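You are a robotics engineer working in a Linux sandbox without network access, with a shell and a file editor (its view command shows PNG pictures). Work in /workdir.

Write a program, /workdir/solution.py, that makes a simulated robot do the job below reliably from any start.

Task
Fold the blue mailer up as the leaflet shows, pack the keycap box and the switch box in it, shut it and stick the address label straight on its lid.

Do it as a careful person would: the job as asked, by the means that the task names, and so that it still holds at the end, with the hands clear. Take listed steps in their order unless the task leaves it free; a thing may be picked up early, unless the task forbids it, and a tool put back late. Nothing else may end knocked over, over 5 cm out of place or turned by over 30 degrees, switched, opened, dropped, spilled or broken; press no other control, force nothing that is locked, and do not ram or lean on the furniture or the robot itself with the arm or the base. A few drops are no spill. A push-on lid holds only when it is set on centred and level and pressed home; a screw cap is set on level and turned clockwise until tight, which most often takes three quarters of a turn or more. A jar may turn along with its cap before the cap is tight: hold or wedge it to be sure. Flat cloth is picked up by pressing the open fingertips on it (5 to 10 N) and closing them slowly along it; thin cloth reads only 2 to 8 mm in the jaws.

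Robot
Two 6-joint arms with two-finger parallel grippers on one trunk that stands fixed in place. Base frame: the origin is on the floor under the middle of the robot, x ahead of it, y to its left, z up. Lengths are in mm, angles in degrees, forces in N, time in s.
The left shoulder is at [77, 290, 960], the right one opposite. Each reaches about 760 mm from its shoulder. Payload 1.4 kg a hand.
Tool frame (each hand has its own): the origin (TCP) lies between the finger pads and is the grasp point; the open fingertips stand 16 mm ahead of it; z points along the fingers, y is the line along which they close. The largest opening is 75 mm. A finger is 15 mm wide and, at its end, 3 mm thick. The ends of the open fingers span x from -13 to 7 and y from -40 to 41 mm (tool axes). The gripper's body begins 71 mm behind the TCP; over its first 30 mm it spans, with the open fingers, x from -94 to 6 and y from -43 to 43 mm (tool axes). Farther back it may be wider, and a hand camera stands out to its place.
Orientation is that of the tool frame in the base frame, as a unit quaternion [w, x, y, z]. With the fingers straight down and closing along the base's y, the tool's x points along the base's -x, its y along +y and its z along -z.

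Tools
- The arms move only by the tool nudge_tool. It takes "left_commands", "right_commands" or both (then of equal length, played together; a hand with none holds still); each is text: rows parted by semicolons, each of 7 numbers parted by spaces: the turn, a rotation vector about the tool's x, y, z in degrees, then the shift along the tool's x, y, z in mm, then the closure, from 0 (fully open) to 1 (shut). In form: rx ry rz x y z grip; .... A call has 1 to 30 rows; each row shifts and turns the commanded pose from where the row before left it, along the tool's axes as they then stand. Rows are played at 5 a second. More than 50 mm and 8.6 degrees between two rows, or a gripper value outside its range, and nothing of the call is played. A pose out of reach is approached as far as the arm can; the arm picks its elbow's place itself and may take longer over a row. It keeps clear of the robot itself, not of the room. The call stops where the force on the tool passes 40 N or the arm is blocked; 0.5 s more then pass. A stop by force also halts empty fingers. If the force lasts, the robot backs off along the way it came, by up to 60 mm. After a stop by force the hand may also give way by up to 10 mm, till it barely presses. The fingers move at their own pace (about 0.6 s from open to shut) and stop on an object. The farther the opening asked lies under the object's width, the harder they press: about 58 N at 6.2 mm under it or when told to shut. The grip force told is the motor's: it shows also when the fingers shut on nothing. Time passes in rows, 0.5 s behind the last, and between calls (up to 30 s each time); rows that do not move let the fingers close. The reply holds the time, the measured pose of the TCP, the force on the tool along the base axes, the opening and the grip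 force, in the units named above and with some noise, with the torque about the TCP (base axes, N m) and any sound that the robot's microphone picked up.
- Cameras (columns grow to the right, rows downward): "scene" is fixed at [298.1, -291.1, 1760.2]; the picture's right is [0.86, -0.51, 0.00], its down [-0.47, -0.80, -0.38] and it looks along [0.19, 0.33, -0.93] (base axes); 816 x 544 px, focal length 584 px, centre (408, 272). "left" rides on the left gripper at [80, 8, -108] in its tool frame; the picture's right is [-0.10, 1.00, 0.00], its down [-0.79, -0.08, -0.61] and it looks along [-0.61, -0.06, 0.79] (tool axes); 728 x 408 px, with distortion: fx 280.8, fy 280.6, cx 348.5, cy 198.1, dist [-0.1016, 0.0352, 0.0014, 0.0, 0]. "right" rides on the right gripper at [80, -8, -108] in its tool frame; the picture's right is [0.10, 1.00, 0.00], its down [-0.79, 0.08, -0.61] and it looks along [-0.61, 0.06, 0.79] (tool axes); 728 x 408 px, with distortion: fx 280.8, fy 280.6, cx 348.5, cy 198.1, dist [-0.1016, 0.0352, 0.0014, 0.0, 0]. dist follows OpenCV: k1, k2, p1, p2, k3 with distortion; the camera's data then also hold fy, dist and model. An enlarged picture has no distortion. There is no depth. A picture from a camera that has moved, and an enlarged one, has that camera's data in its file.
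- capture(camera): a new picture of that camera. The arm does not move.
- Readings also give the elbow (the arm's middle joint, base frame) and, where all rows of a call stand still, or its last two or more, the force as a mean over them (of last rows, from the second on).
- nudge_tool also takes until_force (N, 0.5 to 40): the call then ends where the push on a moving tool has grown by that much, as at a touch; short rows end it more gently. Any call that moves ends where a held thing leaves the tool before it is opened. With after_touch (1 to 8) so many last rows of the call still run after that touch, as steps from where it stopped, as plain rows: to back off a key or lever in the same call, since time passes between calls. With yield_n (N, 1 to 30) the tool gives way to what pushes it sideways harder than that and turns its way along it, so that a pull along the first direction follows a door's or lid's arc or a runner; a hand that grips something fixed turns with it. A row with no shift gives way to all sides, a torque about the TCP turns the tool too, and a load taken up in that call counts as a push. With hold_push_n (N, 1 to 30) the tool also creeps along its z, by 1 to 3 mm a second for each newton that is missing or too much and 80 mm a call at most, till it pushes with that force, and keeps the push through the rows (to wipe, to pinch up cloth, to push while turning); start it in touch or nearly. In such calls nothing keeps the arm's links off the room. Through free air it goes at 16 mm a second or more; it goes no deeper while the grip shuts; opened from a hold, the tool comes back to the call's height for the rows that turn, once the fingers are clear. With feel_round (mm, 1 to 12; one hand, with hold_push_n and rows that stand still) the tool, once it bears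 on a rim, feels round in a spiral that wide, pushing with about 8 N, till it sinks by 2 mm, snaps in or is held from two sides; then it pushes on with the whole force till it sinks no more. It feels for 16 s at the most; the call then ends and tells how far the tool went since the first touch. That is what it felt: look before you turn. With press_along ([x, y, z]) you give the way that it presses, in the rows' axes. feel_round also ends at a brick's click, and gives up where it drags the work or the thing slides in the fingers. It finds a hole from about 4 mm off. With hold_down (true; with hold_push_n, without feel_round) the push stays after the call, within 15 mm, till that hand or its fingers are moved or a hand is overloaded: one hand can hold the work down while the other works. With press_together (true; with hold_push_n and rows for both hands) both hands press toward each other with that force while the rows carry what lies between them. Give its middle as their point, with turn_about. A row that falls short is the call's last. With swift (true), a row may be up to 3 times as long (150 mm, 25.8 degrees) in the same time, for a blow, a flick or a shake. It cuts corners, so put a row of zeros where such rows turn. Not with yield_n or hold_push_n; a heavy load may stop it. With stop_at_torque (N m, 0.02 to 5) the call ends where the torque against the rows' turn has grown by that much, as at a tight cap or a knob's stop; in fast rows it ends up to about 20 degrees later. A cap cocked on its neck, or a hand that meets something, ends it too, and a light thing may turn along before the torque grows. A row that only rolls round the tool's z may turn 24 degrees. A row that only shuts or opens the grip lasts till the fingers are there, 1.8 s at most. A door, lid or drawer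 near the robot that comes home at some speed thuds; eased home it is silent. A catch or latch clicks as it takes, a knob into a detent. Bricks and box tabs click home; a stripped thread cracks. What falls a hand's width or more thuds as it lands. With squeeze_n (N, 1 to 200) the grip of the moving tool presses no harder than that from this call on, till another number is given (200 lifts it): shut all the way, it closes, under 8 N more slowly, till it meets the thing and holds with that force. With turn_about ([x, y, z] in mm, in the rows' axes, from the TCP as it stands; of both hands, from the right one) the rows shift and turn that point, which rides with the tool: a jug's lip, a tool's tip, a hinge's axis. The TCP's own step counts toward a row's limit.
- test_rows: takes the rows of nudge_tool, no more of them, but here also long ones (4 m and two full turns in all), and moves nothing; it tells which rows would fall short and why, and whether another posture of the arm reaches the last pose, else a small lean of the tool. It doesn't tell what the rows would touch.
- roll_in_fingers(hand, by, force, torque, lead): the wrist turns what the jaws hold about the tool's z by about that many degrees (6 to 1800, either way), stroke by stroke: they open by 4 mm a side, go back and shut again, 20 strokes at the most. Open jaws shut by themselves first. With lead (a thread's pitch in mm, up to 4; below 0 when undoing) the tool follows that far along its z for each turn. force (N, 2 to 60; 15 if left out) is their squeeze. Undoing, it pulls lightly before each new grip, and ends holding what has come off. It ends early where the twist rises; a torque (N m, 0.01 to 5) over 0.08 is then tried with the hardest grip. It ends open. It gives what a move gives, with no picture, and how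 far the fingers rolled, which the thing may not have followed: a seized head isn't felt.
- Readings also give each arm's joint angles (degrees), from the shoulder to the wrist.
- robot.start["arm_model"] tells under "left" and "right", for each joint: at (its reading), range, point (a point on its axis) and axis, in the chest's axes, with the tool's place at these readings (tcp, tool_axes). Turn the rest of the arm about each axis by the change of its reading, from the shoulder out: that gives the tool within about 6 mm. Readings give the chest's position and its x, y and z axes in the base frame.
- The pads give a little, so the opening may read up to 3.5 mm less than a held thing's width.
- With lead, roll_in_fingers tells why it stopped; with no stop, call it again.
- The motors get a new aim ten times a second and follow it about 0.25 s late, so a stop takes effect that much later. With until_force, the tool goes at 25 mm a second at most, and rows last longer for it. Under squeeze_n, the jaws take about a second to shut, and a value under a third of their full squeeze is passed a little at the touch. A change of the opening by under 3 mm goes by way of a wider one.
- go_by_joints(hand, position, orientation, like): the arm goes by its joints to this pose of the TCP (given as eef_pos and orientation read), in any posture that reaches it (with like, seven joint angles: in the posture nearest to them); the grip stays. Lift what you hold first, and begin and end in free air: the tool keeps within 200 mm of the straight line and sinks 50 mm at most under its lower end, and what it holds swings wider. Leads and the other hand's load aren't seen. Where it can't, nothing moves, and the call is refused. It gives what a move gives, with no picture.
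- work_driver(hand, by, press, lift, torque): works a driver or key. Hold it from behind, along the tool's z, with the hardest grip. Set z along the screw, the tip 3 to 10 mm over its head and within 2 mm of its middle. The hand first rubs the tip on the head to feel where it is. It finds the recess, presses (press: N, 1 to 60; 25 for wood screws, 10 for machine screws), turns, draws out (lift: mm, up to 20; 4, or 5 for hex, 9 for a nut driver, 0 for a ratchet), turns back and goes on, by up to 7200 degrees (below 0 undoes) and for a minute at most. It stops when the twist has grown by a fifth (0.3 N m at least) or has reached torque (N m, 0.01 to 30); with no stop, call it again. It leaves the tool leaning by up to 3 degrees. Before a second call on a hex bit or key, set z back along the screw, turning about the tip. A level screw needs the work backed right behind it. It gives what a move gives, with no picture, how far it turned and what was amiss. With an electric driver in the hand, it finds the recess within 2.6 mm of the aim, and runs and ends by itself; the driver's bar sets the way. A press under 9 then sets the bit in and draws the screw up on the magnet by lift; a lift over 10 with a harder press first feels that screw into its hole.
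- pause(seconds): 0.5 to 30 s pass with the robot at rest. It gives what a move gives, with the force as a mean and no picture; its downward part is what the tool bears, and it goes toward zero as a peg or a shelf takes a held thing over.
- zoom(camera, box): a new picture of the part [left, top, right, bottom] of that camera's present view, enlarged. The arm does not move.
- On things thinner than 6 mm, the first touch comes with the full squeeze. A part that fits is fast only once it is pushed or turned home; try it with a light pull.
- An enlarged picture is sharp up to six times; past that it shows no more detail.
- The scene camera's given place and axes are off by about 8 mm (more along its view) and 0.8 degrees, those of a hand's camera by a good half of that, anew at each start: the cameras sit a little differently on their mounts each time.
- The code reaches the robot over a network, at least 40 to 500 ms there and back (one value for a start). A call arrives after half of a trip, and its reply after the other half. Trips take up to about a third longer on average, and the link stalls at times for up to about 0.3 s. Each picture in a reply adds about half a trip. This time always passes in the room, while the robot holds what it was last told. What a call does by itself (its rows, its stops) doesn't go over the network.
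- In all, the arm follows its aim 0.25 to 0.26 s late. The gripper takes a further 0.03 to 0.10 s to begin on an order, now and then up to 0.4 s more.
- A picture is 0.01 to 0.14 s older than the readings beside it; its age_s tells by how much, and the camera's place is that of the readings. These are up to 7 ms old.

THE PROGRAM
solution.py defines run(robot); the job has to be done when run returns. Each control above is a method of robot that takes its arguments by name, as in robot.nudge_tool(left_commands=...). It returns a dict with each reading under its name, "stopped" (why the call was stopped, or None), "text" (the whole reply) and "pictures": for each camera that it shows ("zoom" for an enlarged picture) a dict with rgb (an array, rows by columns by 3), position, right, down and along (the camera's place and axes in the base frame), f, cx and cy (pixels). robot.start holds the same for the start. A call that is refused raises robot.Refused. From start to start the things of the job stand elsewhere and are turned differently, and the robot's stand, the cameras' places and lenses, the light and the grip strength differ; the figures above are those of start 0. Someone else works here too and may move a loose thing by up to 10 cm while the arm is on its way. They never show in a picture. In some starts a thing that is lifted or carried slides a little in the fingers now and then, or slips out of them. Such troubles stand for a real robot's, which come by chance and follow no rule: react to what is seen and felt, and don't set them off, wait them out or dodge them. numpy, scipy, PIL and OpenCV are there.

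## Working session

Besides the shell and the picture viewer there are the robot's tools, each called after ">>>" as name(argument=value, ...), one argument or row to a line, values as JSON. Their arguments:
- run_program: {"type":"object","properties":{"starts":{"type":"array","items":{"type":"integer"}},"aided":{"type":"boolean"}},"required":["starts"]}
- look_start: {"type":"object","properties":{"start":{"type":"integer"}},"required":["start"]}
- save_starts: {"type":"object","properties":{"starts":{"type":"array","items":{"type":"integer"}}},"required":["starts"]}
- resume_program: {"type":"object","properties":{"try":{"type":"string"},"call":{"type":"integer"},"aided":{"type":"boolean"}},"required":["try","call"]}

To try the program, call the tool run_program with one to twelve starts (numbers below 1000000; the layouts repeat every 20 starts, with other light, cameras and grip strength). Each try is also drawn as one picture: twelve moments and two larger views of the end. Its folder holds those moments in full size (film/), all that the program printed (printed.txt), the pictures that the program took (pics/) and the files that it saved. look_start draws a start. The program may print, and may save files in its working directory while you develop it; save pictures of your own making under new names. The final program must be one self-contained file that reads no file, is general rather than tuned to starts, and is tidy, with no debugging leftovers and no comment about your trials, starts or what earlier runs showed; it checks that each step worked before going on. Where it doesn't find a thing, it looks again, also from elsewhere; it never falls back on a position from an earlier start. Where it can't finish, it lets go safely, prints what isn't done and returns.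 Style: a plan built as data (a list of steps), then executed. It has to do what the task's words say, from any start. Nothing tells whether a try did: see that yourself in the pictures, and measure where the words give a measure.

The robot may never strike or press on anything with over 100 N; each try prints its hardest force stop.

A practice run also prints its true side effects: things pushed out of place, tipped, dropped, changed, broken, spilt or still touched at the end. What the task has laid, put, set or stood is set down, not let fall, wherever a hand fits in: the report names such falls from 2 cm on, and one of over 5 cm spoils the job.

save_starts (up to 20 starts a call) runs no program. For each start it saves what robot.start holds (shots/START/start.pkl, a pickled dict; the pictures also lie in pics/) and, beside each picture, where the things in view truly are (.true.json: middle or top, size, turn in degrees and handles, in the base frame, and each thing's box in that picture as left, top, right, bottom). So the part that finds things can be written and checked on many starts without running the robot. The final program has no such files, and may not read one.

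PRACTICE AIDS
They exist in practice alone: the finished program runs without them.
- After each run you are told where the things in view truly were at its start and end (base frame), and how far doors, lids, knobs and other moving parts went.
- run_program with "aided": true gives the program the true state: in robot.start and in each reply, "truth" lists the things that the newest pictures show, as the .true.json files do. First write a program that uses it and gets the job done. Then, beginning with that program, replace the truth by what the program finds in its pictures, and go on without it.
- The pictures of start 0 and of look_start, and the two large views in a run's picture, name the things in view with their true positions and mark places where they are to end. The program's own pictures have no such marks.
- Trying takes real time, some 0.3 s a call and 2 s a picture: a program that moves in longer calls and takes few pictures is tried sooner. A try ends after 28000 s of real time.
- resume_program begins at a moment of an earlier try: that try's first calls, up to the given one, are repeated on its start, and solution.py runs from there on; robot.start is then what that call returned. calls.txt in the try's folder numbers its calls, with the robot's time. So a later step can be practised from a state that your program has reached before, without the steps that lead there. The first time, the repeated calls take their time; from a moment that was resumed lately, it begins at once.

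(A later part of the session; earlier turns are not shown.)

```bash
cd /workdir; for r in 056 057 058; do echo "## $r"; cut -c1-250 runs/${r}_start10/log.txt | head -20; done; ls runs/058_start10
```

```text
## 056
hpeek 212 t 376.3 grip w 2.4 [372.0, 88.0, 742.0] -91.0 0 back=79 front=75 LW=1 lid=1 RBE=-1 RT=1 RW=1 tuck=20
hpeek 217 t 396.0 front w 0.0 [397.0, 108.0, 742.0] -91.0 0 back=84 front=111 LBE=-1 lid=-3 RBE=-1 tuck=3
CHECKPOINT e call 226 t 432.4
hpeek 230 t 437.6 under w 0.0 [383.0, 108.0, 763.0] -90.0 10 back=79 LBE=85 LFE=80 LI=1 LO=3 LT=1 lid=1 RBE=-1 RO=3 tuck=4
hpeek 233 t 442.8 up w 0.0 [386.0, 105.0, 743.0] -90.0 1 back=78 LBE=85 LFE=81 LI=6 LO=71 LT=7 LW=1 lid=1 RBE=-1 RW=1 tuck=4
CHECKPOINT u call 234 t 445.7
hpeek 236 t 449.3 100 w 47.7 [390.0, 103.0, 741.0] -91.0 0 front=68 LBE=90 LFE=95 LI=25 LO=90 LT=67 LW=-1 lid=11 RBE=-1 tuck=4
hpeek 238 t 452.4 170 w 17.8 [391.0, 103.0, 741.0] -91.0 0 front=68 LBE=89 LFE=89 LI=101 LO=89 LT=60 LW=-1 lid=9 RBE=-1 tuck=4
hpeek 240 t 454.6 ('squeezed', 20) w 13.1 [391.0, 103.0, 741.0] -91.0 0 front=68 LBE=89 LFE=89 LI=114 LO=90 LT=57 LW=-1 lid=8 RBE=-1 tuck=4
hpeek 242 t 456.9 ('squeezed', 50) w 8.5 [391.0, 103.0, 742.0] -91.0 0 front=67 LBE=90 LFE=90 LI=122 LO=90 LT=57 LW=-1 lid=8 RBE=-1 tuck=4
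hpeek 245 t 462.4 let go w 29.6 [384.0, 108.0, 742.0] -90.0 0 front=67 LBE=85 LFE=80 LI=68 LO=51 LT=35 LW=-1 lid=1 RBE=-1 tuck=4

CHECKPOINT sl call 245 t 462.4
## 057
hpeek 212 t 376.3 grip w 2.2 [372.0, 88.0, 742.0] -91.0 0 back=80 front=75 LW=1 RBE=-1 RT=1 RW=1 tuck=20
hpeek 217 t 395.1 front w 0.0 [407.0, 108.0, 742.0] -92.0 0 back=87 front=94 LBE=-1 lid=-5 RBE=-1 tuck=20
hpeek 220 t 398.0  w 0.0 [400.0, 107.0, 742.0] -91.0 0 back=83 front=75 lid=-1 RBE=-1 RT=1 tuck=20
## 058
hpeek 211 t 387.9 front w 0.2 [373.0, 89.0, 741.0] -91.0 0 back=80 front=139 LFE=-9 lid=1 RBE=-1 RFE=-9 RT=1 RW=1
hpeek 214 t 390.7  w 0.2 [373.0, 89.0, 741.0] -91.0 0 back=80 front=83 lid=1 RBE=-1 RT=1 RW=1
CHECKPOINT f call 216 t 395.9
hpeek 220 t 402.8 grip w 2.3 [373.0, 89.0, 742.0] -91.0 0 back=79 front=83 LW=1 lid=1 RBE=-1 RT=1 RW=1 tuck=20
CHECKPOINT e call 229 t 436.8
hpeek 233 t 442.0 under w 0.2 [385.0, 107.0, 763.0] -90.0 10 back=78 LBE=90 LFE=80 LI=1 LO=3 LT=1 lid=2 RBE=-1 RO=3 tuck=20
hpeek 236 t 447.4 up w 0.2 [386.0, 106.0, 742.0] -90.0 0 back=78 LBE=90 LFE=83 LI=6 LO=71 LT=7 LW=1 lid=1 RBE=-1 RW=1 tuck=20
CHECKPOINT u call 237 t 450.4
hpeek 239 t 454.2 100 w 47.4 [391.0, 104.0, 741.0] -91.0 0 front=76 LBE=91 LFE=93 LI=41 LO=90 LT=50 LW=-1 lid=10 RBE=-1 tuck=18
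hpeek 241 t 457.4 170 w 17.5 [392.0, 104.0, 741.0] -90.0 0 back=91 front=76 LBE=90 LFE=92 LI=101 LO=90 LT=61 LW=-2 lid=8 tuck=16
hpeek 243 t 459.5 ('squeezed', 20) w 10.4 [392.0, 104.0, 741.0] -90.0 0 front=76 LBE=90 LFE=90 LI=118 LO=90 LT=60 LW=-2 lid=8 RBE=-1 tuck=16
hpeek 245 t 461.7 ('squeezed', 50) w 8.7 [392.0, 104.0, 741.0] -90.0 0 front=77 LBE=90 LFE=90 LI=120 LO=90 LT=58 LW=-2 lid=8 RBE=-1 tuck=16
hpeek 248 t 466.9 let go w 29.7 [386.0, 109.0, 742.0] -90.0 0 front=77 LBE=90 LFE=80 LI=67 LO=51 LT=33 LW=-1 RBE=-1 tuck=16

CHECKPOINT sl call 248 t 466.9
calls.txt
ck_e.pkl
ck_f.pkl
ck_sl.pkl
ck_u.pkl
film
film.png
log.txt
pics
printed.txt
solution.py
```

```bash
cd /workdir; for r in 059 060 061 062 063 064 065 066 067; do echo "## $r"; sed -n '/^def run/,$p' runs/${r}_start10/solution.py | tail -n +2 | cut -c1-330; cut -c1-170 runs/${r}_start10/log.txt | grep -v CHECKP| head -7; done
```

```text
## 059
    b=load(robot,'054_start10','u');B=b.belief;side,o=L,R
    b.stroke(side,[flap(side,*r,y=-5,lean=20)[0] for r in ROLL[4:]],60);hpeek(b,side,'170',90)
    P=lambda y,z,l,w,F=0:hand(side,(77,y,z),(0,0,l),w,0,(0,0,-F))
    b.stroke(side,[P(-5,22,20,13),P(20,18,47,13)],60);hpeek(b,side,'lean',90);where(b,side)
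    for z,F in((12,0),(9,4),(8,10),(7,16)):
        b.stroke(side,[P(20,z,47,13,F)],60);hpeek(b,side,(z,F),90);where(b,side)
    rows(b,side,[P(20,7,47,0,16)]*4,squeeze_n=10);hpeek(b,side,'sq',90);say(b.heard)
    b.stroke(side,[P(20,9,47,0),P(20,9,47,30),P(0,70,47,30)]);hpeek(b,side,'off',130);save(b,'s')
   ! 230 nudge_tool ['stopped in row 19 (left hand): the held thing left the tool; the commanded pose is now the measured one']
hpeek 231 t 424.8 170 w 20.3 [391.0, 83.0, 742.0] -91.0 0 back=77 front=90 LBE=89 LFE=89 LI=103 LO=89 LT=61 LW=1 RO=1 RT=1
   ! 232 nudge_tool ['stopped in row 15 (left hand): the held thing left the tool; the commanded pose is now the measured one']
hpeek 234 t 431.1 lean w 13.1 [401.0, 82.0, 742.0] -91.0 0 back=78 front=88 LBE=90 LFE=90 LI=120 LO=90 LT=53 LW=1 RO=1 RT=1
   left  aim [-77.  20.  18.] is [-74.3  15.6  20.6] lag [-0.   1.9  0.3 -2.3  1.4 -0.6] F [ 0.4 -1.   3.4] w 13.1
hpeek 236 t 432.8 (12, 0) w 13.1 [402.0, 81.0, 742.0] -91.0 0 back=78 front=88 LBE=90 LFE=90 LI=120 LO=90 LT=54 LW=1 RO=1 RT=1
   left  aim [-77.  20.  12.] is [-74.4  18.9  16.8] lag [ 0.1  1.9  0.3 -1.4  1.1 -0.3] F [ 0.4 -1.4  4.8] w 13.1
## 060
    b=load(robot,'058_start10','f');B=b.belief;side,o=L,R
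    B.expect('front',83,1);B.expect('back',80,1)
    grip_lid(b,o);carry(b,o,(385,100,-90),lid_grip(o,80,0))
    ear(b,side,'back');ear_pinch(b,side);save(b,'e')
    side_up(b,L);save(b,'u');side_over(b,L)
hpeek 223 t 405.4 grip w 2.3 [372.0, 89.0, 742.0] -91.0 0 back=80 front=82 LW=1 RBE=-1 RT=1 RW=1 tuck=20
hpeek 228 t 419.7 back w 0.0 [370.0, 96.0, 742.0] -90.0 0 back=77 front=83 LBE=152 LW=1 lid=1 RBE=-1 RW=1 tuck=20
hpeek 230 t 423.2 off w 0.0 [371.0, 97.0, 742.0] -90.0 0 back=77 front=83 LBE=89 LW=1 lid=1 RBE=-1 RW=1 tuck=20
hpeek 233 t 429.7 round w 25.7 [387.0, 95.0, 742.0] -90.0 0 back=82 front=97 LBE=89 LFE=12 lid=-2 RBE=-1 RW=1 tuck=20
hpeek 235 t 432.3 pinched w 0.0 [387.0, 95.0, 742.0] -90.0 0 back=82 front=86 LBE=89 LFE=12 lid=-1 RBE=-1 RW=1 tuck=20
hpeek 237 t 434.7 off w 26.2 [387.0, 97.0, 742.0] -90.0 0 back=81 front=83 LBE=89 LFE=12 LW=1 lid=-1 RBE=-1 tuck=20
hpeek 241 t 441.4 under w 0.2 [381.0, 101.0, 763.0] -90.0 10 back=80 front=82 LBE=89 LFE=12 LI=1 LO=4 LT=2 RBE=-1 RO=3 tuck=20
## 061
    b=load(robot,'058_start10','f');B=b.belief;side,o=L,R
    B.expect('front',83,1);B.expect('back',80,1)
    b.hold(R,hand(R,(110,0,2.5),(0,25,20)),12,62)
    ear(b,side,'back');ear_pinch(b,side);save(b,'e');assert b.robot.angles()['left front ear']>80
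    b.release(R,62);b.park(R);grip_ears(b,L);save(b,'g')
hpeek 222 t 412.9 back w 0.0 [372.0, 89.0, 741.0] -91.0 0 back=79 front=83 LBE=141 LW=1 RBE=-1 RT=1
hpeek 224 t 416.3 off w 0.0 [372.0, 89.0, 741.0] -91.0 0 back=77 front=83 LBE=82 LW=1 RBE=-1 RT=1
hpeek 227 t 422.4 round w 25.6 [377.0, 88.0, 741.0] -93.0 0 back=77 front=98 LBE=82 LFE=10 RBE=-1 RT=1 RW=1
hpeek 229 t 425.0 pinched w 0.1 [377.0, 88.0, 742.0] -93.0 0 back=77 front=86 LBE=82 LFE=8 RBE=-1 RT=1 RW=1
hpeek 231 t 427.3 off w 26.2 [379.0, 88.0, 742.0] -93.0 0 back=77 front=83 LBE=82 LFE=8 RBE=-1 RT=1 RW=1
## 062
    b=load(robot,'061_start10','e');B=b.belief;side,o=L,R
    ear_pinch(b,side);save(b,'e');assert b.robot.angles()['left front ear']>80
    b.release(R,62);b.park(R);grip_ears(b,L);save(b,'g')
hpeek 234 t 432.2 half w 45.9 [379.0, 88.0, 742.0] -93.0 0 back=77 front=91 LBE=82 LFE=13 RBE=-1 RT=1
   left  aim [-102.   -56.3   23. ] is [-105.6  -60.5   20.4] lag [ 0.8  0.3 -0.9  0.1  0.3  0.7] F [-1.6 -3.5  0.2] w 45.9
hpeek 236 t 435.1 round w 45.9 [380.0, 87.0, 742.0] -94.0 0 back=77 front=96 LBE=82 LFE=8 RBE=-1 RT=1 RW=1
   left  aim [-52.  -59.3  22.6] is [-60.6 -65.   17. ] lag [ 0.6 -0.6 -0.1 -1.5 -1.1  0.5] F [-1.2  3.1 -1.5] w 45.9
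hpeek 238 t 438.0 pinched w 15.5 [380.0, 87.0, 741.0] -94.0 0 back=77 front=87 LBE=82 LFE=8 RBE=-1 RT=1 RW=1
hpeek 240 t 440.5 off w 27.7 [381.0, 87.0, 741.0] -94.0 0 back=77 front=83 LBE=82 LFE=8 RBE=-1 RT=1 RW=1
## 063
    b=load(robot,'062_start10','e');B=b.belief;side,o=L,R
    B.loosen('mailer',(8,8,4));B.expect('left front ear',8,3);B.expect('back',77,1);b.look('scene');cmp(b);b.look(L);cmp(b)
    ear(b,side,'front');save(b,'e');assert b.robot.angles()['left front ear']>80
    b.release(R,62);b.park(R);grip_ears(b,L);save(b,'g')
cmp 241 t 0  [384.7  89.1 -94.1] [381.0, 87.0, 741.0] -94.0 0 front=83/83 back=77/77 tuck=23/nan LFE=8/8 LBE=80/82
cmp 242 t 0  [384.8  89.3 -94.1] [381.0, 87.0, 741.0] -94.0 0 front=83/83 back=77/77 tuck=23/nan LFE=8/8 LBE=80/82
hpeek 246 t 453.4 front w 0.0 [394.0, 84.0, 743.0] -100.0 1 back=77 front=107 LBE=82 LFE=18 LO=-4 LT=2 RBE=-1 RO=1 RT=1 RW=1
   left  aim [-49.4 -36.7  23.8] is [-51.7 -46.5  21.5] lag [ 0.9  0.7  0.  -1.1 -0.9  0.5] F [-2.   0.7  2.9] w 0.0
hpeek 248 t 456.2 off w 0.0 [397.0, 84.0, 742.0] -102.0 0 back=76 front=83 LBE=82 LFE=13 LI=1 LT=1 RBE=-1 RT=1 RW=1
## 064
    b=load(robot,'063_start10','e');B=b.belief;side,o=L,R
    b.release(R,62);B.expect('mailer',(400,85,-102),(5,5,2));B.expect('left front ear',13,3);b.look('scene');cmp(b)
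    b.stroke(L,[hand(L,(160,0,90),(0,30,15))]);grip_wall(b,o);carry(b,o,(392,108,-90),wall_grip(o,84,F=(0,0,-4)))
    ear(b,side,'front');assert b.robot.angles()['left front ear']>84;ear(b,side,'back')
    a=wall_grip(o,84,30);b.stroke(o,[a,a.but((25,0,55))]);save(b,'e')
    grip_lid(b,o);side_up(b,L);save(b,'u');side_over(b,L)
cmp 250 t 458.8  [ 401.1   85.5 -101.6] [397.0, 84.0, 742.0] -102.0 0 front=83/83 back=77/76 tuck=23/nan LFE=13/13 LBE=80/82
hpeek 256 t 468.5 grip w 2.5 [397.0, 84.0, 742.0] -102.0 0 back=76 front=83 LBE=82 LFE=13 LI=1 LT=1 LW=1 RBE=-1 RT=1
hpeek 261 t 481.0 front w 0.0 [388.0, 105.0, 741.0] -90.0 0 back=76 front=84 LBE=82 LFE=165 LI=1 LT=1 RBE=-1 RT=1
   left  aim [-49.4 -35.2  16.5] is [-51.4 -36.5  14.5] lag [ 0.8  0.5  0.7  0.3 -1.   1. ] F [-1.7  1.   1.8] w 0.0
hpeek 263 t 483.9 off w 0.0 [388.0, 105.0, 741.0] -90.0 0 back=76 front=84 LBE=82 LFE=97 LI=1 LT=1 RBE=-1 RT=1
hpeek 267 t 496.0 back w 0.0 [388.0, 105.0, 741.0] -90.0 0 back=70 front=84 LBE=148 LFE=97 LI=1 LT=1 lid=1
   left  aim [-49.4  37.3  18.2] is [-50.6  35.8  18.4] lag [ 0.5  0.8  0.1 -1.6  1.1  0.7] F [-2.4  0.5  2.8] w 0.0
## 065
    b=load(robot,'064_start10','u');B=b.belief;side,o=L,R
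    side_over(b,L)
    a=b.arms[L].aim;b.move({L:[a.but(opening=30)]});a=lid_grip(R,85,0,40);b.stroke(R,[lid_grip(R,85,0),a,a.but((75,0,30))]);hpeek(b,L,'open',100);peek(b,'',150);save(b,'o')
hpeek 288 t 531.8 low w 24.1 [393.0, 102.0, 741.0] -91.0 0 back=91 front=83 LBE=89 LFE=89 LI=73 LO=89 LT=89 LW=-1 lid=8 tuck=7
   left  aim [-72.  -0.  11.] is [-66.5   5.7  15.4] lag [ 0.2  0.9 -0.8  2.5  1.3 -0.5] F [-1.6 -2.8  1.7] w 24.1
hpeek 290 t 534.8 ('squeezed', 20) w 16.4 [393.0, 102.0, 741.0] -91.0 0 back=91 front=83 LBE=89 LFE=89 LI=95 LO=90 LT=75 LW=-1 lid=8 tuck=7
hpeek 293 t 539.0 ('squeezed', 50) w 8.3 [393.0, 102.0, 742.0] -91.0 0 back=92 front=83 LBE=90 LFE=90 LI=110 LO=90 LT=70 LW=-1 lid=8 tuck=7
hpeek 296 t 543.3 ('squeezed', 200) w 8.3 [393.0, 103.0, 742.0] -91.0 0 back=92 front=83 LBE=90 LFE=90 LI=112 LO=90 LT=68 LW=-1 lid=8 tuck=7

hpeek 300 t 550.5 open w 29.9 [390.0, 110.0, 741.0] -90.0 0 back=83 front=83 LBE=89 LFE=89 LI=90 LO=88 LT=68 LW=-1 RBE=-1
## 066
    b=load(robot,'064_start10','u');B=b.belief;side,o=L,R
    side_over(b,L)
    a=b.arms[L].aim;b.move({L:[a.but(opening=30)]});a=lid_grip(R,85,0,40);b.stroke(R,[lid_grip(R,85,0),a,a.but((75,0,30))]);hpeek(b,L,'open',100);peek(b,'',150);save(b,'o')
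hpeek 287 t 531.6 low w 27.1 [396.0, 102.0, 742.0] -91.0 0 back=91 front=83 LBE=89 LFE=89 LI=73 LO=89 LT=88 LW=-1 lid=8 tuck=7
   left  aim [-72.5  16.   21. ] is [-68.8  15.5  21.4] lag [ 0.4  0.7  0.2  0.1  2.  -0.7] F [-0.2 -2.   4.4] w 27.1
peek 289 t 534.3 squeezed [398.0, 101.0, 742.0] -91.0 0 back=91 front=83 LBE=90 LFE=90 LI=112 LO=90 LT=68 LW=-2 lid=8 tuck=7
8.0
hpeek 292 t 537.1 (15, 3) w 9.1 [397.0, 101.0, 742.0] -91.0 0 back=91 front=83 LBE=90 LFE=90 LI=109 LO=90 LT=71 LW=-2 lid=9 tuck=7
   left  aim [-76.5  16.   15. ] is [-74.5  17.   20.5] lag [-0.1  2.4  0.3  3.  -0.2 -0. ] F [ 1.4 -3.5 12.2] w 9.1
   ! 293 nudge_tool ['heard: click']
## 067
    b=load(robot,'066_start10','sl');B=b.belief;side,o=R,L
    for k,v in {'back':90,'front':82,'left outer':90,'left top':80,'left inner':100,'tuck':7}.items(): B.expect(k,v,1)
    g=side_grip(L,11,0,5);rows(b,L,[g]*3,squeeze_n=50)
    a=lid_grip(R,90,0,40);b.stroke(R,[a,a.but((75,0,30))]);B.loosen('mailer',(5,5,2));b.look('scene');cmp(b)
    def bring(A): carry(b,L,best_site(b,[(R,A,g),(L,[g],None)]),g);b.look('scene');cmp(b)
    for w in('back','front'): bring(ear_aims(R,w,B.get(w)[0])[0]);ear(b,R,w)
    save(b,'e');b.stroke(R,[hand(R,(170,0,90),(0,30,20))]);bring(side_work(R));side_up2(b,R,g);save(b,'u');side_over(b,R)
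cmp 299 t 546.1  [400.1 103.7 -91.1] [396.0, 103.0, 742.0] -91.0 0 front=82/82 back=92/91 lid=2/1 tuck=7/nan LFE=90/89 LBE=90/89 LO=90/90 LT=80/81 LI=100/100
site [ 380.  180. -105.] 18
cmp 301 t 550.6  [ 380.  180. -105.] [384.0, 174.0, 742.0] -105.0 0 front=82/82 back=92/91 lid=2/1 tuck=7/nan LFE=90/89 LBE=90/89 LO=90/90 LT=80/81 LI=100/100
hpeek 305 t 562.5 back w 0.2 [384.0, 176.0, 742.0] -105.0 0 back=91 front=82 LBE=90 LFE=90 LI=100 LO=90 LT=81 RBE=138 RT=1
   right  aim [49.4 33.  14.2] is [51.6 36.  12.8] lag [-0.2  0.5 -0.8 -1.   1.   0.7] F [ 2.7 -2.3  2.9] w 0.2
hpeek 307 t 565.0 off w 0.2 [384.0, 176.0, 742.0] -105.0 0 back=91 front=82 LBE=90 LFE=89 LI=100 LO=90 LT=81 RBE=80 RI=1 RT=1
site [410.  180.  -97.5] 18
```

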